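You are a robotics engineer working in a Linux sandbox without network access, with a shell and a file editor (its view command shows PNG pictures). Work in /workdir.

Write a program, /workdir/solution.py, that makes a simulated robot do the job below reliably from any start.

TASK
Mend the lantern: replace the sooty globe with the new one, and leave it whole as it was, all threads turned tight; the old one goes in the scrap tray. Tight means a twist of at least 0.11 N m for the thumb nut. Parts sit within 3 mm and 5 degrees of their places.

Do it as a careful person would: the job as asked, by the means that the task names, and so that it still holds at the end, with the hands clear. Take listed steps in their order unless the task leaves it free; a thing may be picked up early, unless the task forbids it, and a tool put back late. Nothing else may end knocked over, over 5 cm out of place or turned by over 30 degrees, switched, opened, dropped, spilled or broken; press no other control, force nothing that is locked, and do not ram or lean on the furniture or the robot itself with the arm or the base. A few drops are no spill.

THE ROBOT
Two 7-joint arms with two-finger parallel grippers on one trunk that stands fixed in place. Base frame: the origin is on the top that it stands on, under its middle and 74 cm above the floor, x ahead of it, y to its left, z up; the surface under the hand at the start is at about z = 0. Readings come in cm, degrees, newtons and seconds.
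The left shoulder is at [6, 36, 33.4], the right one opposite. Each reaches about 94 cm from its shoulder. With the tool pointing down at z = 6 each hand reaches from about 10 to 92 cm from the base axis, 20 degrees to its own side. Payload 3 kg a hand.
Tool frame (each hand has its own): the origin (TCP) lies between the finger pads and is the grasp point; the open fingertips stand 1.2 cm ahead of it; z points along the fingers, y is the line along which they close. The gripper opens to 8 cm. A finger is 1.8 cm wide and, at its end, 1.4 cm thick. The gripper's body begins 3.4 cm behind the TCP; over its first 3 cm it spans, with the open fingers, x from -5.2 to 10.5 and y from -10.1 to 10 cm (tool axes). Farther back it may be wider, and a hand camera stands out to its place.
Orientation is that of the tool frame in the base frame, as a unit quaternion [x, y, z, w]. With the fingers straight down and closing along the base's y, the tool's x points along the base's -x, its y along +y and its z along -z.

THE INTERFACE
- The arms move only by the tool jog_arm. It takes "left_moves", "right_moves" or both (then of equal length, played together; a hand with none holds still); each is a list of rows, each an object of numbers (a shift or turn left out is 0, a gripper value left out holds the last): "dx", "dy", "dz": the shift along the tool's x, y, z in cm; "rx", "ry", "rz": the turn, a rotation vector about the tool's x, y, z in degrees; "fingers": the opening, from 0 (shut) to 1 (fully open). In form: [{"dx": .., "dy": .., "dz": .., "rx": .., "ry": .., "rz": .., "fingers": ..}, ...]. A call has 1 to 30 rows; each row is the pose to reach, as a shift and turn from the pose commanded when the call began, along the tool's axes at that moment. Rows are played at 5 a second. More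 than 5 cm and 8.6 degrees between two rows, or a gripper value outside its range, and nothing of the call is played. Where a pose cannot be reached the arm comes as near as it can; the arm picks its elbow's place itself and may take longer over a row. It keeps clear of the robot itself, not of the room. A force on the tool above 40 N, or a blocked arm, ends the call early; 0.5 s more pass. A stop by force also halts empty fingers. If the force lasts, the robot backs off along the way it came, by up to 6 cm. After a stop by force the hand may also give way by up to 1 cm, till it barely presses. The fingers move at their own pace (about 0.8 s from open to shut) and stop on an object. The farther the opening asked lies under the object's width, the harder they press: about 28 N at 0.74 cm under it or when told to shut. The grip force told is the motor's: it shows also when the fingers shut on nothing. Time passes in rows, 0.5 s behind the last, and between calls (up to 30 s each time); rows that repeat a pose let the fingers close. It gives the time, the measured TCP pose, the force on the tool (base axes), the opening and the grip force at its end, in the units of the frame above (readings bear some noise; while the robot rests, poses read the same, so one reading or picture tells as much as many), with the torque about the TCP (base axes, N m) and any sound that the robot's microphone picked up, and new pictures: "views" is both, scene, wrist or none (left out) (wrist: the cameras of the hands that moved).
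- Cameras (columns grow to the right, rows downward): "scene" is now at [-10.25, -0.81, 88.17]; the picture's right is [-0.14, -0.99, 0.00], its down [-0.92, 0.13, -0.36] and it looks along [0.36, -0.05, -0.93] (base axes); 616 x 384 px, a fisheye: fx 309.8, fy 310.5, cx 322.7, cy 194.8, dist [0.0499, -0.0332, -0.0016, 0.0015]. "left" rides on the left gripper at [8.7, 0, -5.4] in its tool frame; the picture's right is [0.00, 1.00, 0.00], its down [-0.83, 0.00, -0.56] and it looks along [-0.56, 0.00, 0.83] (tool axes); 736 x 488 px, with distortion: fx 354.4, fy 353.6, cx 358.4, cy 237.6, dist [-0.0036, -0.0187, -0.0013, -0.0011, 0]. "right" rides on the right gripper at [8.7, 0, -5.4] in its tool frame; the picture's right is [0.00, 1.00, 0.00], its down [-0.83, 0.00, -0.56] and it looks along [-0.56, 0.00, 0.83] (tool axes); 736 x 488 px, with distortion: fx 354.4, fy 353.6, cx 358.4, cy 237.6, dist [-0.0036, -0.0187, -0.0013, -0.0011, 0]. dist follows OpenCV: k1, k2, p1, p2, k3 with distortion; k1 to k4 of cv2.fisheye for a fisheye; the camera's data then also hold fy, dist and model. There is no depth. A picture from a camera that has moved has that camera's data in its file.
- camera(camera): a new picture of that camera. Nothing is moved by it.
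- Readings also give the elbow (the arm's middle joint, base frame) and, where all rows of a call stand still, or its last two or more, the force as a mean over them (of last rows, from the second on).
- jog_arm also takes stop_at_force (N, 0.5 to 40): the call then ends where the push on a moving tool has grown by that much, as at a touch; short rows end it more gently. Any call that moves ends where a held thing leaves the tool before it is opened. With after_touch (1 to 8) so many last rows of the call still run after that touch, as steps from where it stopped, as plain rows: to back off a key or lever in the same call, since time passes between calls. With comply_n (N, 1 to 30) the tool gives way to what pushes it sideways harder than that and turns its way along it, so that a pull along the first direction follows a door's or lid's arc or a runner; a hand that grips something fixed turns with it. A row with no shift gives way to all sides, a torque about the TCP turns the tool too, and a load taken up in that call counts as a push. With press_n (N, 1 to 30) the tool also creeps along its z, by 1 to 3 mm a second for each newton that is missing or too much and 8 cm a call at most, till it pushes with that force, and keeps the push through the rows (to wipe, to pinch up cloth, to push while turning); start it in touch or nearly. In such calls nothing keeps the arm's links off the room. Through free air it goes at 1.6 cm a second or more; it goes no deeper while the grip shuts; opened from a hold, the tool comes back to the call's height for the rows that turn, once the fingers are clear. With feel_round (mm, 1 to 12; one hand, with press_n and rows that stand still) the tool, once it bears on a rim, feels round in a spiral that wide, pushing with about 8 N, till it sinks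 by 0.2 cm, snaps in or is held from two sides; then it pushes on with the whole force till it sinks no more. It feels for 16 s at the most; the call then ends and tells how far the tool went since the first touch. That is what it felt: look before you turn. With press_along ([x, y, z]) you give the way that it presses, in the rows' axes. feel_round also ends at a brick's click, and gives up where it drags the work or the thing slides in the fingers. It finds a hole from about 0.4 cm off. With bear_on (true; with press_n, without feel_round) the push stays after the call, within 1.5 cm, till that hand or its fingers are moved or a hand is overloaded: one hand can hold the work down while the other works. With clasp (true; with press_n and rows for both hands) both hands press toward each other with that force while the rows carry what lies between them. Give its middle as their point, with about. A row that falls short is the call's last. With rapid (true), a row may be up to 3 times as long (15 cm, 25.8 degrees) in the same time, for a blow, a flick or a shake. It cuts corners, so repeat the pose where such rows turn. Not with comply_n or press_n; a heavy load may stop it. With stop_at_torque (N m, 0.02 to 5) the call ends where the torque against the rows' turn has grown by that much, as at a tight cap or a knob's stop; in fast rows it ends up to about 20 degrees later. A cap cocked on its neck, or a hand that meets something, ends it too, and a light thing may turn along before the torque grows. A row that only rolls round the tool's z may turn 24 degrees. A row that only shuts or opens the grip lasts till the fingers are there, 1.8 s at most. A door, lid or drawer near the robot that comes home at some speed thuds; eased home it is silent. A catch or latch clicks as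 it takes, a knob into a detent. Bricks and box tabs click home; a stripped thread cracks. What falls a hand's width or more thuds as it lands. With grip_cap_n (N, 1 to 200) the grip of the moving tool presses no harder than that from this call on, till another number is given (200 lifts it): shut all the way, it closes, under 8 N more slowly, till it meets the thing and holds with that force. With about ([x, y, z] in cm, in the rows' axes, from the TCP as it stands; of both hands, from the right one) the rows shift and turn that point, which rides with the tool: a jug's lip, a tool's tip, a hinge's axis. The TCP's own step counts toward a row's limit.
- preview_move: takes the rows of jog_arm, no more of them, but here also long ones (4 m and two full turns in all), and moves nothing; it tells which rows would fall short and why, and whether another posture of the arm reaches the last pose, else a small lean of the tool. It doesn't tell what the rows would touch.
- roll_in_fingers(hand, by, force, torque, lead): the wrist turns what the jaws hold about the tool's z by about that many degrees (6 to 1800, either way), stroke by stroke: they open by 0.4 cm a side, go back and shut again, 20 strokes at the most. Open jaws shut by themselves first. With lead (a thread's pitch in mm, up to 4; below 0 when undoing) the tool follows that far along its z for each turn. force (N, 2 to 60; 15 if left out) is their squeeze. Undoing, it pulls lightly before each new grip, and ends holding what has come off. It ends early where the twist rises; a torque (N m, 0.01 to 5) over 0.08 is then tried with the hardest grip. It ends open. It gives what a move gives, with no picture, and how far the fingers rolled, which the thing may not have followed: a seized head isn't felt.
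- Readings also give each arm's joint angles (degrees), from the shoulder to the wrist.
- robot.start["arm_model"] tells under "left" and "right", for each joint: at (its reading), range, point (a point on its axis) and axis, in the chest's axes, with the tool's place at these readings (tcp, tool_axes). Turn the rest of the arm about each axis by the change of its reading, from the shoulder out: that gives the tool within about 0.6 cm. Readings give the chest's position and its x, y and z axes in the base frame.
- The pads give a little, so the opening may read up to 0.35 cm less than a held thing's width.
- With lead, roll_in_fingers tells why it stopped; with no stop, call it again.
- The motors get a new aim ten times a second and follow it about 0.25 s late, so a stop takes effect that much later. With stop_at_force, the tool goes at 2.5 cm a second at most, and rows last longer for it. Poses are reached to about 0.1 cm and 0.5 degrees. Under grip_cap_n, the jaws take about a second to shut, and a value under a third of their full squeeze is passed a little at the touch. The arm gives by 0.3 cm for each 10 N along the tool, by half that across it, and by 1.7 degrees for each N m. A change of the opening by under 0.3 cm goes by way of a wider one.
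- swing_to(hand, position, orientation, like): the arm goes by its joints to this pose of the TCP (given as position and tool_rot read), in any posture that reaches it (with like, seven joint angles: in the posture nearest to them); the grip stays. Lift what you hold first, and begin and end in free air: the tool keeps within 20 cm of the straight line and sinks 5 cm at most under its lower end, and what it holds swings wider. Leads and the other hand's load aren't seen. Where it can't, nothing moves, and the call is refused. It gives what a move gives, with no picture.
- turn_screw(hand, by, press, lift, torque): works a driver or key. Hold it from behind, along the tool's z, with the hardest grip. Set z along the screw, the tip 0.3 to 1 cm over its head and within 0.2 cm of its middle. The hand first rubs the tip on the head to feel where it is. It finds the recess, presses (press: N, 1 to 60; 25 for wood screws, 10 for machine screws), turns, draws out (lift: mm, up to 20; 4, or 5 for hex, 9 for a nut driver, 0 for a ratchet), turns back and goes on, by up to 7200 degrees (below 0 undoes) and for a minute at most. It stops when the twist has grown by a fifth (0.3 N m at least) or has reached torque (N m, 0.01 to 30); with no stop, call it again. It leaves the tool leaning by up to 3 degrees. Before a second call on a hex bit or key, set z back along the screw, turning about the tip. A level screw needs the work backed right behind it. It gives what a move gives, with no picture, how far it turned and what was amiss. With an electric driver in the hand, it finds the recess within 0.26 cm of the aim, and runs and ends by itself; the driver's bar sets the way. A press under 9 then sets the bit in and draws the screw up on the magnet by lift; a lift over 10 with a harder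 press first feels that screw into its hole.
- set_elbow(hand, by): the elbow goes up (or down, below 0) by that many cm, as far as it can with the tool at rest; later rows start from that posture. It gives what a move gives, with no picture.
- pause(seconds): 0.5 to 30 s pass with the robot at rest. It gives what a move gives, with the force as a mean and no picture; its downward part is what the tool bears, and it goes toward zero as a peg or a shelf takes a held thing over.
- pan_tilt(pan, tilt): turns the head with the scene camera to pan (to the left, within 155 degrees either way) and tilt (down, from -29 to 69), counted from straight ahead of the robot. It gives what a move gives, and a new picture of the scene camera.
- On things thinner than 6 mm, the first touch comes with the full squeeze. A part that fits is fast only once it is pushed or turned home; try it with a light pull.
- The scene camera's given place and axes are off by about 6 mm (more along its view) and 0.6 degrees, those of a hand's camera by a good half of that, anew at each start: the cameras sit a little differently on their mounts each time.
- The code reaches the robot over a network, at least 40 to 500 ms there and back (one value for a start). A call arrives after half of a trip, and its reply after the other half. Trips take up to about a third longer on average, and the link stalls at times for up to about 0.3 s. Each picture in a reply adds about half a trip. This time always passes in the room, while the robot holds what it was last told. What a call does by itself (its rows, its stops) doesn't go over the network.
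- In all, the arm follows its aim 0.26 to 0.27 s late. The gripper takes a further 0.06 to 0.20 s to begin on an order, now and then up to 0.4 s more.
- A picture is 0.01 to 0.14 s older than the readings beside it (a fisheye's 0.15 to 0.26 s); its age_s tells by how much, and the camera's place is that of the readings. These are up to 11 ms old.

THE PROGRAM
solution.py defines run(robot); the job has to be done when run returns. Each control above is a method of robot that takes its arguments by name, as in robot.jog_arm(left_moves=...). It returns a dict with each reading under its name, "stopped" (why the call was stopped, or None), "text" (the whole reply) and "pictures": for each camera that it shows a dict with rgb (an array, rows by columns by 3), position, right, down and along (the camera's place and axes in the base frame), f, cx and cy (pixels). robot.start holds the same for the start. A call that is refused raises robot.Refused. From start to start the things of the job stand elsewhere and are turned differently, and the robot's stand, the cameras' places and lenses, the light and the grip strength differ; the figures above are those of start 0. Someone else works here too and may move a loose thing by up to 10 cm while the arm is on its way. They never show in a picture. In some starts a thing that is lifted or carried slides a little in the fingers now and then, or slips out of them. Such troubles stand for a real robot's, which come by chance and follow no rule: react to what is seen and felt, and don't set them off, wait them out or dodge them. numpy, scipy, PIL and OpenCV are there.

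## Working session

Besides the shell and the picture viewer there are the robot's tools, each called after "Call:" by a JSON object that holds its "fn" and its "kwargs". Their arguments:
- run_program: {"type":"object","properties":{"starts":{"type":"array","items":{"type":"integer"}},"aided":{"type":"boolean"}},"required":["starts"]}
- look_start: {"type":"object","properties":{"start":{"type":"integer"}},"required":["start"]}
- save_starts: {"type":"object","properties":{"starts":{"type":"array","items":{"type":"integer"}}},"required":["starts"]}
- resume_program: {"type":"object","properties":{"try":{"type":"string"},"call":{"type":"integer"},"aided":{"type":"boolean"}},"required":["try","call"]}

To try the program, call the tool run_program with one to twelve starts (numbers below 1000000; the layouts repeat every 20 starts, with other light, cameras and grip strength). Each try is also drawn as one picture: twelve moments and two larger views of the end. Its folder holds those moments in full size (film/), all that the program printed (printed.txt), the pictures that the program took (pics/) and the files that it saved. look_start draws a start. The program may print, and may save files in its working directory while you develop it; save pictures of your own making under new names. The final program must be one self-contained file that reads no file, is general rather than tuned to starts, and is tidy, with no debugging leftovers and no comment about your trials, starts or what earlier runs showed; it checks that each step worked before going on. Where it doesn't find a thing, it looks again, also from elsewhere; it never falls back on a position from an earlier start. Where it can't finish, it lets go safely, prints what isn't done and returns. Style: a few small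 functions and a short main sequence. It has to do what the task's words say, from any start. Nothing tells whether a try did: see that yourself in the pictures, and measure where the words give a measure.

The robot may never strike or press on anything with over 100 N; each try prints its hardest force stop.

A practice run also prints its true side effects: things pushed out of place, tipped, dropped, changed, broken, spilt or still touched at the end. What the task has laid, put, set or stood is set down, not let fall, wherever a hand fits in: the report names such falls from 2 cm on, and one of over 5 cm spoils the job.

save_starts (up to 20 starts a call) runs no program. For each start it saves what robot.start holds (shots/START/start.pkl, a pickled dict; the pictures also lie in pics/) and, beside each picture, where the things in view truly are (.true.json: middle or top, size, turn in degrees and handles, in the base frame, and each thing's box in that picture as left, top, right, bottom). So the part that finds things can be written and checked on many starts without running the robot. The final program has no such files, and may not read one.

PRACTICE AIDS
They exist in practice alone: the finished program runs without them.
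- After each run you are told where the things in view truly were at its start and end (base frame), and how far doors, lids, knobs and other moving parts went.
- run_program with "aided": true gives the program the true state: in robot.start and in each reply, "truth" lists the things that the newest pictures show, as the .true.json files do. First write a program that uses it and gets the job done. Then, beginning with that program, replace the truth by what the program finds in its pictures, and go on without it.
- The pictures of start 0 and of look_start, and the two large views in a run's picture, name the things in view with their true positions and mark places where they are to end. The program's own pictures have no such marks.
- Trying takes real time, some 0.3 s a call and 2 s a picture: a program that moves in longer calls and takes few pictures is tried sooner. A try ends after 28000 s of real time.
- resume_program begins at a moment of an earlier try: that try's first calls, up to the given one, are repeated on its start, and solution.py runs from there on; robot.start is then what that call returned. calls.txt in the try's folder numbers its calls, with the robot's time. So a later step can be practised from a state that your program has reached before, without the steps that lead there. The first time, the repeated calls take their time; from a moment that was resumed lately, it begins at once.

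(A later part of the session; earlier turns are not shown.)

```bash
cd /workdir; sed -n 246,307p runs/015_start6/printed.txt | cut -c1-230; echo; sed -n 275,305p runs/015_start8/printed.txt | cut -c1-230
```

```text
206  395.2 r open<free_hands          p[21.84 19.58 20.6 ] F[ 0.2 -0.4  0.5] Mz0.01 w7.97 g0.0 q7 39 
207  397.5 r rise<free_hands          p[21.81 19.65 36.13] F[-0.8 -1.1  0.4] Mz-0.03 w7.97 g0.1 q7 48 
   choose right 0 [('hood', np.float64(3.0)), ('lantern', np.float64(5.8))]
208  400.2 r open<reach_for           p[21.82 19.66 36.1 ] F[-0.5 -0.3  0.4] Mz0.01 w7.97 g0.1 q7 48 
209  403.9 r swing<go_over            p[37.87 28.92 36.  ] F[0.8 0.4 0.4] Mz-0.03 w7.97 g0.2 q7 -40 
211  405.5 r approach<reach_for       p[37.86 28.92 36.  ] F[-0.1 -0.3  0.6] Mz-0.02 w7.97 g0.0 q7 -40 
        fit sight v[38] hood [37.78 28.9   0.    0.    0.  ] seen 0.82 err [-0.12  0.    0.  ] tilt 0 yaw -94.0
      sight v38 call 212 hood True score 1.00 [37.78 28.9   0.  ] true [37.9 28.9  0. ] tilt 0
213  408.3 r approach<reach_for       p[37.84 28.99 21.94] F[ 0.6  0.7 -0.8] Mz-0.02 w7.97 g0.0 q7 -43 
        fit sight v[39] hood [37.82 28.92  0.    0.    0.  ] seen 0.82 err [-0.08  0.02  0.  ] tilt 0 yaw -94.0
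      sight v39 call 214 hood True score 1.00 [37.82 28.92  0.  ] true [37.9 28.9  0. ] tilt 0
215  411.1 r approach<reach_for       p[37.54 28.9   7.54] F[ 0.2  0.5 -0.1] Mz0.02 w7.97 g0.0 q7 -46 
        fit sight v[40] hood [42.86 31.42  0.    0.    0.  ] seen 0.92 err [-0.04  0.02  0.  ] tilt 0 yaw -89.0
      sight v40 call 216 hood True score 0.98 [42.86 31.42  0.  ] true [42.9 31.4  0. ] tilt 0
217  415.0 r rise<go_over             p[37.6  29.07 35.92] F[-0.9  0.5 -0.3] Mz0.01 w7.97 g0.1 q7 -40 
218  417.7 r swing<go_over            p[42.94 31.39 36.  ] F[ 1.2 -0.1 -0.8] Mz0.01 w7.97 g0.1 q7 -50 
220  419.3 r approach<reach_for       p[42.89 31.41 35.97] F[-0.2 -0.2  0. ] Mz-0.02 w7.97 g0.1 q7 -50 
        fit sight v[41] hood [42.77 31.39  0.    0.    0.  ] seen 0.82 err [-0.13 -0.01  0.  ] tilt 0 yaw -89.0
      sight v41 call 221 hood True score 1.00 [42.77 31.39  0.  ] true [42.9 31.4  0. ] tilt 0
222  422.1 r approach<reach_for       p[42.95 31.23 21.6 ] F[ 0.6 -0.7  0. ] Mz-0.02 w7.97 g0.0 q7 -50 
        fit sight v[42] hood [42.81 31.42  0.    0.    0.  ] seen 0.86 err [-0.09  0.02  0.  ] tilt 0 yaw -89.0
      sight v42 call 223 hood True score 1.00 [42.81 31.42  0.  ] true [42.9 31.4  0. ] tilt 0
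224  425.0 r approach<reach_for       p[42.62 31.52  7.66] F[-0.8  0.4 -0.2] Mz0.01 w7.97 g0.0 q7 -49 
        fit sight v[43] hood [42.86 31.46  0.    0.    0.  ] seen 0.99 err [-0.04  0.06  0.  ] tilt 0 yaw -89.0
      sight v43 call 225 hood True score 0.96 [42.86 31.46  0.  ] true [42.9 31.4  0. ] tilt 0
226  428.0 r open<reach_for           p[42.63 31.51  7.67] F[ 1.   0.3 -0.5] Mz0.02 w5.46 g0.1 q7 -49 
227  429.2 r reach_for<put_on         p[42.62 31.45  6.19] F[0.7 0.5 1. ] Mz0.01 w5.46 g0.1 q7 -49 
228  431.9 r reach_for<put_on         p[42.96 31.5   3.13] F[-0.7 -0.2 -0.5] Mz0.04 w5.46 g0.1 q7 -49 
229  434.2 r close_on<put_on          p[42.91 31.5   3.13] F[0.4 0.2 0.8] Mz-0.07 w3.11 g17.5 q7 -49 
230  435.9 r lift<put_on              p[42.92 31.52  4.03] F[-0.4 -0.3 -0.1] Mz0.01 w3.11 g18.0 q7 -49 
231  438.3 r rise<go_over             p[43.04 31.44 22.27] F[0.3 0.2 2.7] Mz0.02 w0.0 g22.8 q7 -50 stopped in row 8 (right hand): the held thing left the tool; the commanded pose is now the measured one
Setback: the hood is no longer between the fingers.
232  439.9 r open<free_hands          p[42.89 31.36 21.97] F[ 0.  -0.3  1. ] Mz0.03 w8.01 g0.2 q7 -49 
233  442.0 r rise<free_hands          p[42.77 31.5  35.78] F[-0.7  0.   0. ] Mz0.01 w8.01 g0.0 q7 -49 
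        fit sight v[44] lantern [22.05 19.65  0.    0.    0.  ] seen 0.17 err [ 0.15  0.05 -0.05] tilt 0 yaw -63.0
      sight v44 call 234 lantern True score 0.38 [22.05 19.65  0.  ] true [21.9  19.6   0.05] tilt 0
      sight v44 call 234 tray False score 0.00 [ 32. -10.   0.] true [32.5 -9.7  0. ] tilt None
        fit sight v[44] hood [43.37 31.5   0.    0.    0.  ] seen 0.82 err [-0.13 -0.    0.  ] tilt 0 yaw -76.0
      sight v44 call 234 hood True score 1.00 [43.37 31.5   0.  ] true [43.5 31.5  0. ] tilt 0
   choose right 0 [('hood', np.float64(-10.0)), ('lantern', np.float64(5.8))]
235  446.8 r open<reach_for           p[42.76 31.5  35.76] F[-0.5  0.  -0.1] Mz0.01 w8.01 g0.1 q7 -49 
Setback: the right arm finds no way down to the hood.
236  448.3 r open<free_hands          p[42.76 31.5  35.76] F[-0.7  0.7 -0.3] Mz0.0 w8.01 g0.0 q7 -49 
   choose right 0 [('hood', np.float64(-10.0)), ('lantern', np.float64(5.8))]
237  450.9 r open<reach_for           p[42.76 31.5  35.76] F[ 0.  -0.1  0.4] Mz-0.02 w8.01 g0.0 q7 -49 
Setback: the right arm finds no way down to the hood.
238  452.5 r open<free_hands          p[42.76 31.49 35.76] F[-0.4 -0.1  0.9] Mz-0.02 w8.01 g0.1 q7 -49 
   choose right 0 [('hood', np.float64(-10.0)), ('lantern', np.float64(5.8))]
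239  455.4 r open<reach_for           p[42.76 31.5  35.76] F[ 1.  -0.7 -0.7] Mz-0.02 w8.01 g0.0 q7 -49 
Setback: the right arm finds no way down to the hood.
240  456.9 r open<free_hands          p[42.76 31.5  35.76] F[-0.5 -0.4  0.8] Mz-0.05 w8.01 g0.0 q7 -49 
   choose right 0 [('hood', np.float64(-10.0)), ('lantern', np.float64(5.8))]
241  459.7 r open<reach_for           p[42.76 31.5  35.76] F[-0.3 -0.4 -0.2] Mz0.02 w8.01 g0.0 q7 -49 
Setback: the right arm finds no way down to the hood.
242  461.3 r open<free_hands          p[42.76 31.5  35.76] F[ 0.4 -0.3  0.2] Mz0.03 w8.01 g0.0 q7 -49 
   choose right 0 [('hood', np.float64(-10.0)), ('lantern', np.float64(5.8))]
243  464.1 r open<reach_for           p[42.76 31.5  35.76] F[0.1 0.3 0. ] Mz-0.01 w8.01 g0.1 q7 -49 
Setback: the right arm finds no way down to the hood.
Giving up, as it went wrong too often. Not done: put the hood back, screw the thumb nut tight.
244  465.7 r open<free_hands          p[42.76 31.5  35.76] F[0.3 0.3 0.5] Mz-0.01 w8.01 g0.0 q7 -49 
245  473.2 r swing<park               p[ 14.25 -96.37  47.5 ] F[ 0.1  0.1 -0.3] Mz-0.02 w8.01 g0.0 q7 -0 
END clock 473.2 calls 245 views 45 cpu 45.871125192

224  379.2 l open<free_hands          p[39.39  0.66 20.53] F[-0.1 -0.2  0.2] Mz0.0 w7.98 g0.0 q7 1 
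225  381.2 l rise<free_hands          p[39.38  0.56 36.15] F[ 1.   0.7 -0.3] Mz0.02 w7.98 g0.0 q7 1 
   choose left 0 [('hood', np.float64(5.9)), ('lantern', np.float64(6.0))]
226  383.8 l open<reach_for           p[39.37  0.55 36.15] F[-0.1 -0.2  0.3] Mz0.02 w7.98 g0.0 q7 1 
227  386.2 l swing<go_over            p[ 40.94 -19.03  35.99] F[-0.4 -0.3  0. ] Mz-0.04 w7.98 g0.1 q7 20 
229  387.4 l approach<reach_for       p[ 40.94 -19.    36.  ] F[-1.   0.1  0. ] Mz0.01 w7.98 g0.1 q7 20 
        fit sight v[44] hood [ 40.82 -19.17   0.     0.     0.  ] seen 0.82 err [-0.08 -0.17  0.  ] tilt 0 yaw -159.0
      sight v44 call 230 hood True score 1.00 [ 40.82 -19.17   0.  ] true [ 40.9 -19.    0. ] tilt 0
231  389.6 l approach<reach_for       p[ 40.85 -19.16  21.71] F[-0.1 -0.4  0.6] Mz-0.04 w7.98 g0.1 q7 20 
        fit sight v[45] hood [ 40.87 -19.15   0.     0.     0.  ] seen 0.82 err [-0.03 -0.15  0.  ] tilt 0 yaw -159.0
      sight v45 call 232 hood True score 1.00 [ 40.87 -19.15   0.  ] true [ 40.9 -19.    0. ] tilt 0
233  391.8 l approach<reach_for       p[ 40.78 -19.29   7.51] F[ 0.2 -0.2 -0.3] Mz0.03 w7.98 g0.1 q7 20 
        fit sight v[46] hood [ 40.87 -19.15   0.     0.     0.  ] seen 1.00 err [-0.03 -0.15  0.  ] tilt 0 yaw -159.0
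      sight v46 call 234 hood True score 1.00 [ 40.87 -19.15   0.  ] true [ 40.9 -19.    0. ] tilt 0
235  394.2 l open<reach_for           p[ 40.79 -19.21   7.51] F[-0.4  0.3  0.4] Mz0.0 w5.57 g0.2 q7 20 
236  395.3 l reach_for<put_on         p[ 40.95 -19.12   6.05] F[-0.1  0.1  0.3] Mz0.01 w5.57 g0.1 q7 20 
237  397.7 l reach_for<put_on         p[ 40.94 -19.08   3.12] F[-0.9  0.4  0.8] Mz-0.04 w5.57 g0.0 q7 20 
238  400.0 l close_on<put_on          p[ 40.93 -19.09   3.13] F[0.4 0.1 0.8] Mz-0.01 w3.16 g20.9 q7 20 
239  401.4 l lift<put_on              p[ 40.93 -19.07   4.18] F[ 0.6 -0.3 -0.5] Mz0.01 w3.16 g20.8 q7 20 
240  403.3 l rise<go_over             p[ 41.05 -19.36  19.09] F[0.3 0.  0.8] Mz0.0 w0.64 g0.1 q7 20 stopped in row 7 (left hand): the held thing left the tool; the commanded pose is now the measured one
Setback: the hood is no longer between the fingers.
241  404.9 l open<free_hands          p[ 41.01 -19.32  18.9 ] F[-0.1 -0.1 -1.1] Mz0.01 w7.99 g0.1 q7 21 
242  407.0 l rise<free_hands          p[ 41.2  -19.15  35.68] F[ 0.1  0.5 -0.3] Mz0.01 w7.99 g0.1 q7 20 
      sight v47 call 243 lantern False score 0.12 [39.45  0.67  0.  ] true [39.5   0.8   0.05] tilt 0
      sight v47 call 243 tray False score 0.16 [ 21. -11.   0.] true [ 21.3 -10.5   0. ] tilt None
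        fit sight v[47] hood [ 41.66 -18.94   0.     0.     0.  ] seen 0.82 err [-0.04 -0.14  0.  ] tilt 0 yaw -160.0
      sight v47 call 243 hood True score 1.00 [ 41.66 -18.94   0.  ] true [ 41.7 -18.8   0. ] tilt 0
   choose left 0 [('hood', np.float64(5.9)), ('lantern', np.float64(6.0))]
244  411.5 l open<reach_for           p[ 41.19 -19.16  35.66] F[-0.7  0.3  0.3] Mz0.02 w7.99 g0.0 q7 20 
245  412.7 l swing<go_over            p[ 41.64 -18.92  36.05] F[-0.2  1.   0.2] Mz0.0 w7.99 g0.0 q7 20 
247  413.8 l approach<reach_for       p[ 41.63 -18.91  36.03] F[-0.1 -0.7  0.2] Mz0.03 w7.99 g0.1 q7 20 
```

```bash
cd /workdir; sed -n 60,170p runs/015_start4/printed.txt | cut -c1-200
```

```text
 33   66.2 r open<free_hands          p[26.83 16.24 24.47] F[-0.1  0.2 -0.4] Mz-0.03 w7.99 g0.1 q7 -38 
 34   67.9 r rise<free_hands          p[26.72 16.28 36.1 ] F[-0.2  0.2 -1.1] Mz0.01 w7.99 g0.1 q7 -40 
   choose right 0 [('nut', np.float64(6.0))]
 35   69.5 r open<reach_for           p[26.71 16.29 36.08] F[ 0.6  0.6 -0.1] Mz0.01 w7.99 g0.1 q7 -40 
 36   71.0 r swing<go_over            p[26.58 16.55 35.97] F[-0.2 -0.3  0.2] Mz0.01 w7.99 g0.0 q7 -40 
 38   72.4 r approach<reach_for       p[26.59 16.53 36.01] F[ 0.   0.8 -0.1] Mz0.03 w7.99 g0.0 q7 -40 
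        fit sight v[12] lantern [26.62 16.53  0.    0.    0.  ] seen 0.24 err [ 0.02  0.03 -0.05] tilt 0 yaw -97.0
      sight v12 call 39 lantern True score 0.50 [26.62 16.53  0.  ] true [26.6  16.5   0.05] tilt 0
        fit sight v[12] nut [26.59 16.62 19.1   0.    0.  ] seen 0.66 err [-0.01  0.12 -0.25] tilt 0 yaw -97.0
      sight v12 call 39 nut True score 0.90 [26.59 16.62 19.1 ] true [26.6  16.5  19.35] tilt 0
 40   74.8 r approach<reach_for       p[26.62 16.58 25.55] F[0.3 0.7 0.4] Mz0.02 w7.99 g0.1 q7 -38 
        fit sight v[13] lantern [26.6  16.55  0.    0.    0.  ] seen 0.28 err [-0.    0.05 -0.05] tilt 0 yaw -97.0
      sight v13 call 41 lantern True score 0.52 [26.6  16.55  0.  ] true [26.6  16.5   0.05] tilt 0
        fit sight v[13] nut [26.58 16.55 19.29  0.    0.  ] seen 0.91 err [-0.02  0.05 -0.06] tilt 0 yaw -97.0
      sight v13 call 41 nut True score 0.99 [26.58 16.55 19.29] true [26.6  16.5  19.35] tilt 0
 42   76.8 r open<reach_for           p[26.62 16.57 25.57] F[1.  0.3 0. ] Mz-0.02 w4.62 g0.1 q7 -38 
 43   78.0 r reach_for<take_off       p[26.51 16.51 23.99] F[0.  0.3 0. ] Mz0.03 w4.62 g0.0 q7 -38 
 44   80.6 r reach_for<take_off       p[26.63 16.55 21.13] F[0.  0.  0.2] Mz0.0 w4.62 g0.0 q7 -37 
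 45   81.5 r open<regrip_nut          p[26.63 16.55 21.14] F[ 0.2 -0.4 -1.3] Mz0.0 w4.21 g0.1 q7 -37 
 46   83.9 r roll<regrip_nut          p[26.61 16.6  21.1 ] F[ 0.4 -0.5 -0.5] Mz0.02 w4.21 g0.1 q7 97 
        fit regrip_nut v[14] nut [26.57 16.54 19.24  0.    0.  ] seen 0.92 err [-0.03  0.04 -0.11] tilt 0 yaw -97.0
 48   85.5 r regrip_nut<unscrew       p[26.5  16.58 21.09] F[-0.4 -0.7 -0.4] Mz0.01 w4.21 g0.0 q7 97 
 49   87.7 r close_on<regrip_nut      p[26.49 16.56 20.98] F[-0.3 -0.8 -1.5] Mz0.05 w2.46 g43.3 q7 96 
 50   89.0 r bear_down<unscrew        p[26.56 16.72 20.99] F[-3.2 -0.5  6.5] Mz0.03 w2.42 g42.7 q7 96 
 51   93.2 r roll<unscrew             p[26.58 16.73 20.94] F[-0.7  0.4  7.2] Mz-0.13 w2.46 g42.5 q7 53 
 52   96.6 r roll<unscrew             p[26.6  16.79 20.97] F[1.1 2.8 8.6] Mz-0.05 w2.46 g42.6 q7 -184 
 53   98.0 r bear_down<regrip_nut     p[26.6  16.66 21.03] F[0.8 3.5 2.2] Mz-0.02 w2.46 g42.9 q7 -184 
 54   99.9 r open<regrip_nut          p[26.49 16.58 20.81] F[-1.3 -0.5  0.3] Mz-0.04 w4.24 g0.0 q7 -184 
 55  103.5 r roll<regrip_nut          p[26.56 16.51 20.83] F[0.5 0.1 0.2] Mz0.04 w4.24 g0.1 q7 93 
        fit regrip_nut v[15] nut [26.64 16.81 19.33  0.    0.  ] seen 0.94 err [ 0.04  0.01 -0.02] tilt 0 yaw -175.0
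 57  105.1 r regrip_nut<unscrew       p[26.68 16.75 21.01] F[-0.2  0.1 -0.1] Mz-0.01 w4.24 g0.0 q7 93 
 58  106.7 r close_on<regrip_nut      p[26.68 16.76 21.02] F[-0.2  1.   0.2] Mz0.0 w2.52 g42.7 q7 93 
 59  108.0 r bear_down<unscrew        p[26.68 16.79 21.05] F[-0.2 -2.7  2.6] Mz0.0 w2.52 g43.1 q7 93 
 60  111.6 r roll<unscrew             p[26.61 16.78 21.12] F[-1.2 -1.2  5.8] Mz-0.05 w2.52 g42.7 q7 -182 
 61  113.0 r bear_down<regrip_nut     p[26.64 16.81 21.13] F[-0.9 -0.7 -0.7] Mz0.0 w2.52 g42.9 q7 -182 
 62  114.2 r open<regrip_nut          p[26.64 16.82 21.13] F[ 0.1 -1.   0.2] Mz-0.02 w4.2 g0.1 q7 -182 
 63  117.7 r roll<regrip_nut          p[26.61 16.82 21.11] F[-0.1  0.3 -0.8] Mz0.01 w4.2 g0.2 q7 92 
        fit regrip_nut v[16] nut [26.64 16.92 19.42  0.    0.  ] seen 0.97 err [ 0.04  0.02 -0.03] tilt 0 yaw 106.0
 65  119.4 r regrip_nut<unscrew       p[26.62 16.91 21.17] F[0.8 0.3 0.8] Mz0.01 w4.2 g0.0 q7 92 
 66  120.9 r close_on<regrip_nut      p[26.61 16.92 21.18] F[-1.5 -1.6 -0.3] Mz0.01 w2.46 g42.8 q7 92 
 67  122.3 r bear_down<unscrew        p[26.61 16.92 21.18] F[-0.4 -2.7  4.1] Mz-0.02 w2.46 g43.2 q7 92 
 68  125.9 r roll<unscrew             p[26.64 17.09 21.26] F[-1.8  2.4  5.4] Mz0.03 w2.45 g43.3 q7 -183 
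 69  127.2 r bear_down<regrip_nut     p[26.64 17.04 21.28] F[0.3 1.6 0.7] Mz0.0 w2.45 g43.2 q7 -183 
 70  128.4 r open<regrip_nut          p[26.62 16.92 21.27] F[-0.6 -0.2  0.1] Mz-0.01 w4.17 g0.0 q7 -183 
 71  132.0 r roll<regrip_nut          p[26.66 16.9  21.27] F[ 1.4 -0.3  0.5] Mz-0.01 w4.17 g0.2 q7 92 
        fit regrip_nut v[17] nut [26.61 17.13 19.46  0.    0.  ] seen 1.00 err [ 0.01  0.03 -0.09] tilt 0 yaw 29.0
 73  133.6 r regrip_nut<unscrew       p[26.57 17.06 21.25] F[-1.  -0.2 -0.2] Mz-0.01 w4.17 g0.0 q7 92 
 74  135.2 r close_on<regrip_nut      p[26.59 17.08 21.24] F[-0.5  0.8 -0.3] Mz0.03 w2.43 g43.4 q7 92 
 75  136.6 r bear_down<unscrew        p[26.59 17.1  21.24] F[-0.6 -0.6  4.2] Mz0.01 w2.43 g43.0 q7 92 
 76  140.2 r roll<unscrew             p[26.59 17.09 21.34] F[-0.3 -1.4  3.8] Mz0.02 w2.43 g43.2 q7 -182 
 77  141.5 r bear_down<regrip_nut     p[26.59 17.09 21.34] F[-0.7 -0.8  2.1] Mz0.02 w2.43 g43.0 q7 -182 
 78  142.7 r open<regrip_nut          p[26.61 17.1  21.22] F[ 0.3 -0.2 -0.1] Mz0.01 w4.16 g0.1 q7 -182 
 79  146.2 r roll<regrip_nut          p[26.62 17.14 21.23] F[1.1 0.2 1. ] Mz0.05 w4.16 g0.0 q7 92 
        fit regrip_nut v[18] nut [26.62 17.13 19.56  0.    0.  ] seen 0.98 err [ 0.02  0.03 -0.09] tilt 0 yaw -51.0
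 81  147.9 r regrip_nut<unscrew       p[26.61 17.14 21.34] F[0.6 0.4 0.4] Mz-0.01 w4.16 g0.0 q7 92 
 82  149.5 r close_on<regrip_nut      p[26.6  17.11 21.32] F[-0.8 -1.3  0.6] Mz0.0 w2.49 g43.2 q7 92 
 83  150.8 r bear_down<unscrew        p[26.6  17.12 21.32] F[-0.4 -2.6  3.7] Mz0.0 w2.49 g42.9 q7 92 
 84  154.4 r roll<unscrew             p[26.7  17.18 21.39] F[ 0.1 -3.3  6.4] Mz0.02 w2.49 g43.0 q7 -181 
 85  155.8 r bear_down<regrip_nut     p[26.66 17.17 21.4 ] F[ 1.2  0.  -0.5] Mz0.01 w2.49 g42.7 q7 -181 
 86  157.1 r open<regrip_nut          p[26.65 17.17 21.4 ] F[-0.3 -0.5 -0.2] Mz0.02 w4.25 g0.1 q7 -182 
 87  160.8 r roll<regrip_nut          p[26.66 17.13 21.49] F[-0.2  0.3  0.3] Mz-0.01 w4.25 g0.1 q7 92 
        fit regrip_nut v[19] nut [26.63 17.19 19.65  0.    0.  ] seen 0.98 err [ 0.03 -0.01  0.  ] tilt 0 yaw -130.0
 89  162.4 r regrip_nut<unscrew       p[26.55 17.12 21.45] F[-0.7  0.4 -0.7] Mz-0.02 w4.25 g0.1 q7 92 
 90  163.8 r close_on<regrip_nut      p[26.57 17.16 21.45] F[0.2 1.  0. ] Mz0.02 w2.48 g42.6 q7 92 
 91  165.2 r bear_down<unscrew        p[26.57 17.17 21.45] F[-1.2 -2.4  6. ] Mz0.0 w2.48 g42.8 q7 92 
 92  168.8 r roll<unscrew             p[26.66 17.25 21.52] F[-0.5 -2.6  6.8] Mz0.01 w2.48 g43.0 q7 -182 
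 93  170.2 r bear_down<regrip_nut     p[26.66 17.24 21.52] F[ 0.8 -0.2 -0.3] Mz0.02 w2.48 g43.0 q7 -182 
 94  171.3 r open<regrip_nut          p[26.66 17.24 21.52] F[ 0.2 -0.3  0.2] Mz-0.01 w4.27 g0.0 q7 -182 
 95  174.9 r roll<regrip_nut          p[26.68 17.15 21.48] F[-0.3  0.5  0.5] Mz0.01 w4.27 g0.2 q7 92 
        fit regrip_nut v[20] nut [26.64 17.21 19.72  0.    0.  ] seen 0.92 err [ 0.04  0.01 -0.03] tilt 0 yaw 152.0
 97  176.5 r regrip_nut<unscrew       p[26.57 17.15 21.48] F[0.4 0.4 0.2] Mz-0.05 w4.27 g0.1 q7 92 
 98  178.1 r close_on<regrip_nut      p[26.58 17.17 21.48] F[0.7 0.8 0. ] Mz0.0 w2.48 g42.9 q7 92 
 99  179.5 r bear_down<unscrew        p[26.59 17.18 21.48] F[-0.4 -1.3  4. ] Mz-0.02 w2.48 g43.2 q7 92 
100  183.0 r roll<unscrew             p[26.64 17.2  21.58] F[-1.1 -2.3  6.4] Mz0.03 w2.48 g43.3 q7 -182 
101  184.4 r bear_down<regrip_nut     p[26.6  17.19 21.59] F[2.9 1.2 0.5] Mz0.03 w2.48 g43.0 q7 -181 
102  185.6 r open<regrip_nut          p[26.59 17.19 21.59] F[-0.6  0.   0. ] Mz-0.03 w4.18 g0.1 q7 -182 
103  189.1 r roll<regrip_nut          p[26.6  17.21 21.56] F[ 0.4 -0.5  0. ] Mz-0.03 w4.18 g0.0 q7 92 
        fit regrip_nut v[21] nut [26.65 17.2  19.8   0.    0.  ] seen 0.94 err [ 0.05  0.   -0.05] tilt 0 yaw 71.0
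105  190.8 r regrip_nut<unscrew       p[26.6  17.21 21.57] F[-0.1  0.1 -0.3] Mz-0.02 w4.18 g0.1 q7 92 
106  192.1 r close_on<regrip_nut      p[26.58 17.21 21.65] F[ 0.  -1.8  2.8] Mz-0.01 w2.5 g42.9 q7 92 
107  193.5 r bear_down<unscrew        p[26.58 17.21 21.65] F[-0.4 -1.   2.5] Mz0.03 w2.5 g42.7 q7 92 
108  197.1 r roll<unscrew             p[26.7  17.21 21.71] F[-0.4  0.5  4.2] Mz0.01 w2.5 g43.2 q7 -182 
109  198.4 r bear_down<regrip_nut     p[26.66 17.23 21.71] F[1.6 1.3 0.3] Mz-0.03 w2.5 g42.3 q7 -182 
110  199.6 r open<regrip_nut          p[26.65 17.22 21.71] F[ 0.  -0.8  0.1] Mz0.05 w4.19 g0.1 q7 -182 
111  203.2 r roll<regrip_nut          p[26.58 17.22 21.63] F[-0.4  0.9 -0.5] Mz-0.03 w4.19 g0.1 q7 92 
        fit regrip_nut v[22] nut [26.7  17.28 19.88  0.    0.  ] seen 0.97 err [0.   0.08 0.03] tilt 0 yaw -8.0
113  204.8 r regrip_nut<unscrew       p[26.73 17.3  21.67] F[-0.6  0.4  0.1] Mz0.01 w4.19 g0.2 q7 91 
114  206.4 r close_on<regrip_nut      p[26.72 17.27 21.66] F[-0.6 -2.  -0.1] Mz-0.01 w2.45 g43.5 q7 91 
115  207.8 r bear_down<unscrew        p[26.73 17.32 21.67] F[-0.4 -2.6  3.9] Mz-0.02 w2.45 g42.5 q7 91 
116  211.3 r roll<unscrew             p[26.76 17.33 21.68] F[-2.2 -2.8  4.5] Mz-0.01 w2.45 g42.9 q7 -181 
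117  212.7 r bear_down<regrip_nut     p[26.73 17.32 21.67] F[-1.  -2.1  3. ] Mz0.02 w2.45 g43.2 q7 -181 
118  214.1 r open<regrip_nut          p[26.73 17.33 21.67] F[ 0.1  0.4 -0.3] Mz0.02 w4.23 g0.1 q7 -181 
119  217.6 r roll<regrip_nut          p[26.72 17.31 21.66] F[0.7 0.5 1.2] Mz0.03 w4.23 g0.0 q7 91 
        fit regrip_nut v[23] nut [26.7  17.24 19.86  0.    0.  ] seen 0.95 err [-0.    0.04  0.01] tilt 0 yaw -86.0
121  219.3 r regrip_nut<unscrew       p[26.68 17.24 21.66] F[-0.8  0.1 -0.1] Mz0.03 w4.23 g0.1 q7 91 
122  220.9 r close_on<regrip_nut      p[26.69 17.24 21.65] F[ 0.2 -0.6 -1. ] Mz0.01 w2.48 g43.0 q7 91 
123  222.7 r lift<take_off            p[26.73 17.22 22.98] F[ 0.1 -0.6 -0.2] Mz0.01 w2.48 g43.4 q7 91 
124  225.0 r rise<go_over             p[26.67 17.34 36.05] F[ 0.3 -0.4  0. ] Mz-0.01 w2.48 g42.7 q7 90 
125  227.8 r swing<go_over            p[41.03  2.   36.01] F[ 0.2 -0.2  0. ] Mz0.01 w2.48 g43.0 q7 30 
127  231.2 r set_down<set_aside       p[40.97  1.94  5.71] F[-0.1 -0.3 -1.1] Mz0.01 w2.48 g43.3 q7 30 
        fit pose_in_hand v[24] nut [40.98  1.97  3.89 -0.01 -0.09] seen 0.88 err [ 0.08  0.07 -0.06] tilt 0 yaw -48.0
129  232.8 r set_down<set_aside       p[40.96  1.98  4.96] F[ 1.1  0.  -0.8] Mz0.01 w2.48 g42.7 q7 30 
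130  235.2 r set_down<set_aside       p[41.1   2.03  2.43] F[ 0.1  0.9 -0.9] Mz-0.01 w2.48 g43.2 q7 30 
131  237.8 r set_down<set_aside       p[41.06  1.96  1.74] F[0.  1.1 0.7] Mz0.04 w2.48 g43.1 q7 30 stopped in row 9 (right hand): the force on the tool changed by as much as was asked; the commanded p
132  239.0 r open<let_go              p[41.06  1.96  1.73] F[ 0.9 -0.1 -0.3] Mz0.03 w4.54 g0.0 q7 30 
133  240.8 r let_go<set_down          p[41.15  2.04  6.67] F[-0.4  0.4  0.4] Mz-0.02 w4.54 g0.1 q7 30 
        fit sight v[25] nut [41.03  1.98  0.    0.    0.  ] seen 0.91 err [ 0.03 -0.02 -0.05] tilt 0 yaw -48.0
      sight v25 call 134 nut True score 0.99 [41.03  1.98  0.  ] true [41.    2.    0.05] tilt 0
135  242.9 r open<free_hands          p[41.15  2.04  6.65] F[1.5 0.5 0. ] Mz0.01 w8.0 g0.0 q7 30 
136  245.9 r rise<free_hands          p[41.11  1.79 36.08] F[ 0.3  0.6 -0.3] Mz0.02 w8.0 g0.0 q7 30 
   choose right 0 [('hood', np.float64(6.0))]
```

```bash
cd /workdir; grep -n "fit .* lantern" runs/015_start4/printed.txt | sed 's/  */ /g' | cut -c1-150; sed -n 358,470p runs/015_start4/printed.txt | cut -c1-170
```

```text
15: fit look_over v[3] lantern [26.72 15.93 0. 0. 0. ] seen 0.09 err [ 0.12 -0.57 -0.05] tilt 0 yaw -97.0
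20: fit look_over v[3, 4] lantern [26.47 16.46 0. 0. 0. ] seen 0.24 err [-0.13 -0.04 -0.05] tilt 0 yaw -97.0
25: fit look_over v[3, 4, 5] lantern [26.54 16.5 0. 0. 0. ] seen 0.25 err [-0.06 -0. -0.05] tilt 0 yaw -97.0
30: fit look_over v[3, 4, 5, 6] lantern [26.5 16.45 0. 0. 0. ] seen 0.25 err [-0.1 -0.05 -0.05] tilt 0 yaw -97.0
41: fit look_over v[8] lantern [26.89 16.19 0. 0. 0. ] seen 0.23 err [ 0.29 -0.31 -0.05] tilt 0 yaw -97.0
46: fit look_over v[8, 9] lantern [26.58 16.61 0. 0. 0. ] seen 0.24 err [-0.02 0.11 -0.05] tilt 0 yaw -97.0
51: fit look_over v[8, 9, 10] lantern [26.72 16.61 0. 0. 0. ] seen 0.24 err [ 0.12 0.11 -0.05] tilt 0 yaw -97.0
56: fit look_over v[8, 9, 10, 11] lantern [26.58 16.55 0. 0. 0. ] seen 0.26 err [-0.02 0.05 -0.05] tilt 0 yaw -97.0
66: fit sight v[12] lantern [26.62 16.53 0. 0. 0. ] seen 0.24 err [ 0.02 0.03 -0.05] tilt 0 yaw -97.0
71: fit sight v[13] lantern [26.6 16.55 0. 0. 0. ] seen 0.28 err [-0. 0.05 -0.05] tilt 0 yaw -97.0
174: fit sight v[26] lantern [26.73 17.3 0. 0. 0. ] seen 0.24 err [ 0.03 0. -0.05] tilt 0 yaw -57.0
179: fit sight v[27] lantern [26.71 17.28 0. 0. 0. ] seen 0.28 err [ 0.01 -0.02 -0.05] tilt 0 yaw -57.0
205: fit sight v[30] lantern [26.65 17.21 0. 0. 0. ] seen 0.83 err [-0.05 -0.09 -0.05] tilt 0 yaw -57.0
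210: fit sight v[31] lantern [26.65 17.2 0. 0. 0. ] seen 0.50 err [-0.05 -0.1 -0.05] tilt 0 yaw -57.0
254: fit sight v[39] lantern [26.64 17.19 0. 0. 0. ] seen 0.67 err [-0.06 -0.11 -0.05] tilt 0 yaw -57.0
257: fit sight v[40] lantern [26.64 17.23 0. 0. 0. ] seen 0.71 err [-0.06 -0.07 -0.05] tilt 0 yaw -57.0
268: fit sight v[42] lantern [26.65 17.25 0. 0. 0. ] seen 0.51 err [-0.05 -0.05 -0.05] tilt 0 yaw -57.0
294: fit sight v[46] lantern [26.71 17.29 0. 0. 0. ] seen 0.30 err [ 0.01 -0.01 -0.05] tilt 0 yaw -57.0
297: fit sight v[47] lantern [26.68 17.3 0. 0. 0. ] seen 0.28 err [-0.02 -0. -0.05] tilt 0 yaw -57.0
301: fit seat v[48, 49] lantern [26.68 17.3 0. 0. 0. ] seen 0.28 err [-0.02 -0. -0.05] tilt 0 yaw -57.0
311: fit sight v[51] lantern [26.71 17.28 0. 0. 0. ] seen 0.28 err [ 0.01 -0.02 -0.05] tilt 0 yaw -57.0
337: fit sight v[55] lantern [26.72 17.28 0. 0. 0. ] seen 0.24 err [ 0.02 -0.02 -0.05] tilt 0 yaw -57.0
340: fit sight v[56] lantern [26.7 17.3 0. 0. 0. ] seen 0.29 err [ 0. -0. -0.05] tilt 0 yaw -57.0
344: fit seat v[57, 58] lantern [26.7 17.29 0. 0. 0. ] seen 0.28 err [ 0. -0.01 -0.05] tilt 0 yaw -57.0
354: fit sight v[60] lantern [26.68 17.26 0. 0. 0. ] seen 0.27 err [-0.02 0.06 -0.05] tilt 0 yaw -57.0
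363: fit sight v[61] lantern [26.72 17.22 0. 0. 0. ] seen 0.24 err [ 0.02 0.02 -0.05] tilt 0 yaw -57.0
368: fit sight v[62] lantern [26.69 17.23 0. 0. 0. ] seen 0.26 err [-0.01 0.03 -0.05] tilt 0 yaw -57.0
465: fit sight v[74] lantern [26.64 18.31 0. 0. 0. ] seen 0.23 err [ 0.04 0.11 -0.05] tilt 0 yaw -69.0
   choose right 0 [('nut', np.float64(6.0))]
294  515.3 r open<reach_for           p[26.64 17.3  26.72] F[ 0.2 -0.3  0.3] Mz-0.03 w7.96 g0.1 q7 -38 
295  517.0 r rise<go_over             p[26.61 17.3  36.12] F[-0.8 -0.4  0.7] Mz0.0 w7.96 g0.0 q7 -39 
296  518.6 r swing<go_over            p[26.6  17.23 35.98] F[0.  0.3 1.1] Mz0.01 w7.96 g0.1 q7 -39 
298  520.0 r approach<reach_for       p[26.62 17.23 35.99] F[-0.3  0.3 -0.3] Mz-0.02 w7.96 g0.0 q7 -39 
        fit sight v[61] lantern [26.72 17.22  0.    0.    0.  ] seen 0.24 err [ 0.02  0.02 -0.05] tilt 0 yaw -57.0
      sight v61 call 299 lantern True score 0.48 [26.72 17.22  0.  ] true [26.7  17.2   0.05] tilt 0
        fit sight v[61] nut [26.68 17.34 19.63  0.    0.  ] seen 0.88 err [-0.02  0.14 -0.22] tilt 0 yaw 73.0
      sight v61 call 299 nut True score 0.90 [26.68 17.34 19.63] true [26.7  17.2  19.85] tilt 0
300  522.3 r approach<reach_for       p[26.72 17.29 26.09] F[-1.   0.5 -0.3] Mz0.02 w7.96 g0.0 q7 -38 
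        fit sight v[62] lantern [26.69 17.23  0.    0.    0.  ] seen 0.26 err [-0.01  0.03 -0.05] tilt 0 yaw -57.0
      sight v62 call 301 lantern True score 0.52 [26.69 17.23  0.  ] true [26.7  17.2   0.05] tilt 0
        fit sight v[62] nut [26.68 17.23 19.87  0.    0.  ] seen 0.95 err [-0.02  0.03  0.02] tilt 0 yaw 73.0
      sight v62 call 301 nut True score 0.99 [26.68 17.23 19.87] true [26.7  17.2  19.85] tilt 0
302  524.3 r open<reach_for           p[26.72 17.29 26.1 ] F[-1.   0.6 -0.5] Mz0.02 w4.58 g0.1 q7 -38 
303  525.5 r reach_for<tighten        p[26.62 17.19 24.77] F[0.5 0.8 0.5] Mz-0.03 w4.58 g0.2 q7 -38 
304  528.1 r reach_for<tighten        p[26.62 17.24 21.63] F[0.4 0.  0. ] Mz0.02 w4.58 g0.1 q7 -37 
305  529.6 r open<regrip_nut          p[26.62 17.24 21.63] F[ 0.8  0.1 -0.7] Mz-0.01 w4.19 g0.1 q7 -37 
306  532.0 r roll<regrip_nut          p[26.64 17.27 21.66] F[ 0.4 -0.2 -0.7] Mz-0.02 w4.19 g0.1 q7 -185 
        fit regrip_nut v[63] nut [26.7  17.27 19.89  0.    0.  ] seen 0.97 err [0.   0.07 0.04] tilt 0 yaw 73.0
308  533.6 r regrip_nut<screw_tight   p[26.65 17.27 21.67] F[-1.8 -0.8 -0.2] Mz-0.03 w4.19 g0.0 q7 -185 
309  535.2 r close_on<regrip_nut      p[26.66 17.27 21.67] F[0.2 1.  0. ] Mz-0.04 w2.47 g43.1 q7 -185 
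310  536.5 r bear_down<screw_tight    p[26.66 17.28 21.66] F[-0.6 -2.1  6.7] Mz0.0 w2.47 g42.6 q7 -185 
311  540.1 r roll<screw_tight         p[26.68 17.31 21.6 ] F[-2.7 -0.9  4.2] Mz-0.04 w2.46 g43.0 q7 77 
312  541.5 r bear_down<regrip_nut     p[26.65 17.26 21.59] F[-1.9  1.3  3.1] Mz0.01 w2.46 g43.1 q7 77 
313  542.7 r open<regrip_nut          p[26.71 17.21 21.52] F[ 0.4  0.5 -0.5] Mz-0.02 w4.17 g0.0 q7 77 
314  546.4 r roll<regrip_nut          p[26.8  17.29 21.52] F[ 0.3 -0.4 -0.1] Mz0.01 w4.17 g0.0 q7 -182 
        fit regrip_nut v[64] nut [26.7  17.32 19.82  0.    0.  ] seen 0.95 err [ 0.1   0.02 -0.03] tilt 0 yaw 163.0
316  548.0 r regrip_nut<screw_tight   p[26.8  17.37 21.62] F[-0.2  0.5  0.4] Mz-0.03 w4.17 g0.1 q7 -182 
317  549.5 r close_on<regrip_nut      p[26.78 17.37 21.61] F[-0.4  0.6  0.8] Mz-0.02 w2.48 g42.9 q7 -182 
318  550.9 r bear_down<screw_tight    p[26.7  17.37 21.61] F[-2.   1.1  4. ] Mz-0.01 w2.48 g43.1 q7 -182 
319  554.5 r roll<screw_tight         p[26.64 17.41 21.51] F[-1.4  1.2  2.8] Mz0.0 w2.47 g43.1 q7 78 
320  555.9 r bear_down<regrip_nut     p[26.71 17.39 21.55] F[-2.4  2.   2.7] Mz-0.01 w2.47 g43.1 q7 77 
321  557.0 r open<regrip_nut          p[26.75 17.34 21.47] F[ 0.   0.3 -0.6] Mz-0.01 w4.2 g0.0 q7 78 
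322  560.6 r roll<regrip_nut          p[26.78 17.3  21.47] F[ 0.2 -0.1  0.2] Mz-0.03 w4.2 g0.0 q7 -183 
        fit regrip_nut v[65] nut [26.75 17.5  19.72  0.    0.  ] seen 1.00 err [ 0.05 -0.   -0.03] tilt 0 yaw -103.0
324  562.2 r regrip_nut<screw_tight   p[26.74 17.43 21.48] F[-0.1  0.  -0.2] Mz-0.02 w4.2 g0.1 q7 -183 
325  563.8 r close_on<regrip_nut      p[26.71 17.43 21.55] F[-0.9  0.6  0.3] Mz-0.01 w2.5 g42.9 q7 -183 
326  565.2 r bear_down<screw_tight    p[26.72 17.53 21.56] F[-1.2 -4.   8.1] Mz-0.02 w2.5 g42.9 q7 -183 
327  568.8 r roll<screw_tight         p[26.73 17.55 21.47] F[-2.2 -3.1  6.9] Mz-0.01 w2.5 g42.6 q7 78 
328  570.1 r bear_down<regrip_nut     p[26.72 17.54 21.47] F[0.6 0.3 0. ] Mz0.03 w2.5 g43.0 q7 78 
329  571.3 r open<regrip_nut          p[26.72 17.53 21.46] F[ 0.7 -0.1 -0.6] Mz-0.02 w4.17 g0.1 q7 78 
330  574.9 r roll<regrip_nut          p[26.79 17.52 21.54] F[-0.1  0.6  0.8] Mz0.01 w4.17 g0.1 q7 -183 
        fit regrip_nut v[66] nut [26.75 17.57 19.68  0.    0.  ] seen 0.95 err [0.05 0.07 0.03] tilt 0 yaw -10.0
332  576.5 r regrip_nut<screw_tight   p[26.69 17.53 21.56] F[0.3 1.  0.6] Mz0.0 w4.17 g0.0 q7 -182 
333  578.0 r close_on<regrip_nut      p[26.7  17.53 21.55] F[ 1.3  0.1 -0.4] Mz0.0 w2.48 g43.2 q7 -182 
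334  579.4 r bear_down<screw_tight    p[26.71 17.54 21.55] F[-0.6 -2.6  9.1] Mz0.0 w2.48 g42.9 q7 -182 
335  583.0 r roll<screw_tight         p[26.73 17.57 21.47] F[-0.8 -2.5  6.3] Mz-0.03 w2.48 g43.0 q7 77 
336  584.4 r bear_down<regrip_nut     p[26.73 17.54 21.46] F[-0.1 -1.5  0.3] Mz-0.01 w2.48 g43.0 q7 77 
337  585.5 r open<regrip_nut          p[26.73 17.54 21.46] F[-0.1  0.2  0.1] Mz-0.02 w4.2 g0.0 q7 77 
338  589.2 r roll<regrip_nut          p[26.74 17.52 21.44] F[0.7 0.6 0.1] Mz0.04 w4.2 g0.1 q7 -183 
        fit regrip_nut v[67] nut [26.74 17.6  19.59  0.    0.  ] seen 0.98 err [ 0.04 -0.   -0.06] tilt 0 yaw 84.0
340  590.9 r regrip_nut<screw_tight   p[26.75 17.52 21.43] F[ 0.2  0.8 -0.1] Mz-0.04 w4.2 g0.0 q7 -183 
341  593.2 r close_on<regrip_nut      p[26.72 17.61 21.33] F[-0.6 -0.1  0.6] Mz-0.01 w2.48 g43.5 q7 -183 
342  594.6 r bear_down<screw_tight    p[26.7  17.61 21.33] F[-1.  -0.8  1.7] Mz-0.03 w2.48 g43.3 q7 -183 
343  598.1 r roll<screw_tight         p[26.65 17.67 21.29] F[-1.2  1.5  3. ] Mz-0.01 w2.48 g43.0 q7 78 
344  599.5 r bear_down<regrip_nut     p[26.63 17.68 21.29] F[-0.9  0.1  0.8] Mz-0.01 w2.48 g42.8 q7 78 
345  601.6 r open<regrip_nut          p[26.64 17.66 21.17] F[-0.2  0.8 -0.7] Mz-0.04 w4.2 g0.1 q7 77 
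346  605.2 r roll<regrip_nut          p[26.75 17.6  21.2 ] F[-0.8 -0.2  0.5] Mz0.01 w4.2 g0.0 q7 -183 
        fit regrip_nut v[68] nut [26.64 17.72 19.52  0.    0.  ] seen 0.95 err [ 0.04  0.02 -0.03] tilt 0 yaw 178.0
348  606.9 r regrip_nut<screw_tight   p[26.65 17.7  21.19] F[0.7 0.  0.3] Mz0.01 w4.2 g0.0 q7 -182 
349  608.4 r close_on<regrip_nut      p[26.65 17.7  21.29] F[-0.4  0.6  0. ] Mz0.0 w2.43 g43.0 q7 -182 
350  609.8 r bear_down<screw_tight    p[26.65 17.72 21.29] F[-1.2 -2.6  6.8] Mz0.01 w2.45 g43.1 q7 -182 
351  613.4 r roll<screw_tight         p[26.63 17.79 21.2 ] F[-1.8  1.5  4.8] Mz0.04 w2.47 g42.7 q7 77 
352  614.8 r bear_down<regrip_nut     p[26.63 17.8  21.2 ] F[-1.2  0.   2.4] Mz-0.04 w2.47 g43.4 q7 77 
353  615.9 r open<regrip_nut          p[26.63 17.81 21.1 ] F[-0.5 -0.3 -1. ] Mz0.0 w4.27 g0.0 q7 77 
354  619.5 r roll<regrip_nut          p[26.7  17.7  21.06] F[-0.4  0.3 -0.4] Mz-0.02 w4.27 g0.1 q7 -183 
        fit regrip_nut v[69] nut [26.67 17.86 19.45  0.    0.  ] seen 0.98 err [0.07 0.06 0.  ] tilt 0 yaw -86.0
356  621.1 r regrip_nut<screw_tight   p[26.68 17.86 21.24] F[-1.   0.1  0.8] Mz-0.01 w4.27 g0.0 q7 -182 
357  622.7 r close_on<regrip_nut      p[26.66 17.86 21.23] F[-0.7  0.5  0.2] Mz-0.02 w2.41 g42.3 q7 -182 
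358  624.1 r bear_down<screw_tight    p[26.66 17.88 21.23] F[-1.6 -1.1  6. ] Mz-0.02 w2.41 g43.2 q7 -182 
359  627.6 r roll<screw_tight         p[26.61 17.97 21.18] F[-2.3 -1.9  3.4] Mz-0.02 w2.41 g43.3 q7 77 
360  629.0 r bear_down<regrip_nut     p[26.58 17.92 21.18] F[-1.4  1.6  3.6] Mz0.0 w2.41 g43.0 q7 77 
361  630.4 r open<regrip_nut          p[26.62 17.89 21.09] F[-0.4 -0.3 -0.3] Mz0.0 w4.23 g0.1 q7 77 
362  634.0 r roll<regrip_nut          p[26.72 17.88 21.06] F[-0.1 -0.5  0.3] Mz0.0 w4.23 g0.0 q7 -182 
        fit regrip_nut v[70] nut [26.65 17.97 19.36  0.    0.  ] seen 0.95 err [0.05 0.07 0.01] tilt 0 yaw 8.0
364  635.6 r regrip_nut<screw_tight   p[26.59 17.88 21.14] F[ 0.4 -0.9 -0.2] Mz0.0 w4.23 g0.0 q7 -182 
365  637.5 r close_on<regrip_nut      p[26.59 17.86 21.25] F[0.5 0.6 1.2] Mz0.02 w2.46 g43.2 q7 -182 
366  638.9 r bear_down<screw_tight    p[26.6  17.88 21.24] F[-0.9 -1.5  7. ] Mz0.01 w2.46 g42.8 q7 -182 
367  645.2 r roll<screw_tight         p[26.61 18.   21.19] F[ 1.2 -2.   6.4] Mz-0.03 w2.46 g43.6 q7 -27 
368  650.0 r roll<screw_tight         p[26.6  18.02 21.18] F[ 1.4 -3.   5.7] Mz0.02 w2.46 g43.1 q7 82 
369  651.4 r bear_down<regrip_nut     p[26.59 17.97 21.17] F[ 2.3  0.1 -0.2] Mz0.02 w2.46 g42.7 q7 82 
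370  652.5 r open<regrip_nut          p[26.59 17.97 21.16] F[-0.6  0.3 -0.8] Mz0.0 w4.24 g0.1 q7 82 
371  656.1 r roll<regrip_nut          p[26.62 17.91 21.23] F[0.4 0.3 0.1] Mz-0.01 w4.24 g0.1 q7 -182 
        fit regrip_nut v[71] nut [26.62 17.99 19.29  0.    0.  ] seen 0.94 err [ 0.02 -0.01 -0.06] tilt 0 yaw 95.0
373  657.7 r regrip_nut<screw_tight   p[26.6  18.05 21.08] F[-0.1 -0.2  0. ] Mz-0.02 w4.24 g0.1 q7 -182 
374  659.3 r close_on<regrip_nut      p[26.62 18.05 21.09] F[-1.3  0.6  0. ] Mz-0.01 w2.45 g43.2 q7 -182 
375  660.7 r bear_down<screw_tight    p[26.62 18.07 21.09] F[-1.8 -1.5  6. ] Mz-0.02 w2.45 g42.8 q7 -182 
376  663.2 r roll<screw_tight         p[26.64 18.05 21.07] F[-0.9  0.   0.6] Mz-0.03 w2.45 g43.2 q7 -144 stopped in row 8 (right hand): the torque grew by the amount aske
     TRUTH [26.6, 18.0, 10.4] -65.0 nut [26.6, 18.0, 20.0] 56.0 rel 121.0
378  665.0 r bear_down<snug_up        p[26.65 18.06 21.07] F[-1.4 -3.3  8.7] Mz0.0 w2.45 g43.1 q7 -144 
379  666.4 r roll<snug_up             p[26.61 18.1  21.07] F[-0.3 -0.8  9.8] Mz0.02 w2.45 g42.7 q7 -142 
380  667.8 r bear_down<snug_up        p[26.61 18.11 21.07] F[-1.6 -0.9 12.9] Mz0.04 w2.45 g43.2 q7 -142 
381  669.1 r roll<snug_up             p[26.62 18.11 21.06] F[-2.  -2.6 11.8] Mz0.02 w2.45 g42.7 q7 -139 
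382  670.5 r roll<snug_up             p[26.62 18.13 21.06] F[-3.7 -1.6 12. ] Mz0.04 w2.45 g43.2 q7 -136 
383  671.9 r roll<snug_up             p[26.62 18.15 21.05] F[-2.  -2.5 12.1] Mz0.06 w2.45 g43.1 q7 -133 
384  673.3 r roll<snug_up             p[26.63 18.14 21.05] F[-1.7 -1.3 12.5] Mz0.1 w2.45 g42.7 q7 -130 
385  674.6 r roll<snug_up             p[26.67 18.2  21.04] F[-2.  -1.6 12.9] Mz0.07 w2.45 g42.8 q7 -127 
386  676.0 r roll<snug_up             p[26.69 18.18 21.03] F[ 0.4  1.3 11.4] Mz0.15 w2.44 g43.3 q7 -124 
387  677.4 r roll<snug_up             p[26.69 18.18 21.03] F[-1.2  0.5 10.9] Mz0.11 w2.44 g43.0 q7 -122 
388  678.7 r roll<snug_up             p[26.72 18.17 21.02] F[-1.3  1.   9.8] Mz0.15 w2.44 g42.8 q7 -118 
389  680.1 r bear_down<snug_up        p[26.72 18.18 21.01] F[ 0.1 -3.5 14.4] Mz0.08 w2.44 g43.3 q7 -118 
390  681.5 r roll<snug_up             p[26.71 18.26 21.01] F[-0.7 -2.6 14.6] Mz0.23 w2.44 g42.9 q7 -115 
     TRUTH [26.6, 18.2, 10.4] -69.0 nut [26.6, 18.2, 20.0] 27.0 rel 96.0
392  683.3 r bear_down<screw_tight    p[26.72 18.24 21.01] F[0.  2.9 1.9] Mz0.06 w2.44 g43.0 q7 -115 
393  684.7 r open<let_go              p[26.63 18.12 20.91] F[ 0.9 -0.6 -0.2] Mz-0.02 w4.65 g0.0 q7 -115 
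394  686.4 r let_go<tighten           p[26.78 18.11 25.99] F[ 0.  -0.4 -0.2] Mz0.0 w4.65 g0.1 q7 -117 
        fit sight v[74] lantern [26.64 18.31  0.    0.    0.  ] seen 0.23 err [ 0.04  0.11 -0.05] tilt 0 yaw -69.0
      sight v74 call 395 lantern True score 0.52 [26.64 18.31  0.  ] true [26.6  18.2   0.05] tilt 0
        fit sight v[74] nut [26.68 18.28 19.31  0.    0.  ] seen 0.91 err [0.08 0.08 0.06] tilt 0 yaw 27.0
      sight v74 call 395 nut True score 0.99 [26.68 18.28 19.31] true [26.6  18.2  19.25] tilt 0
The lantern is mended.
396  688.4 r open<free_hands          p[26.77 18.11 25.96] F[ 0.8 -0.3  1.4] Mz0.02 w8.0 g0.0 q7 -117 
```

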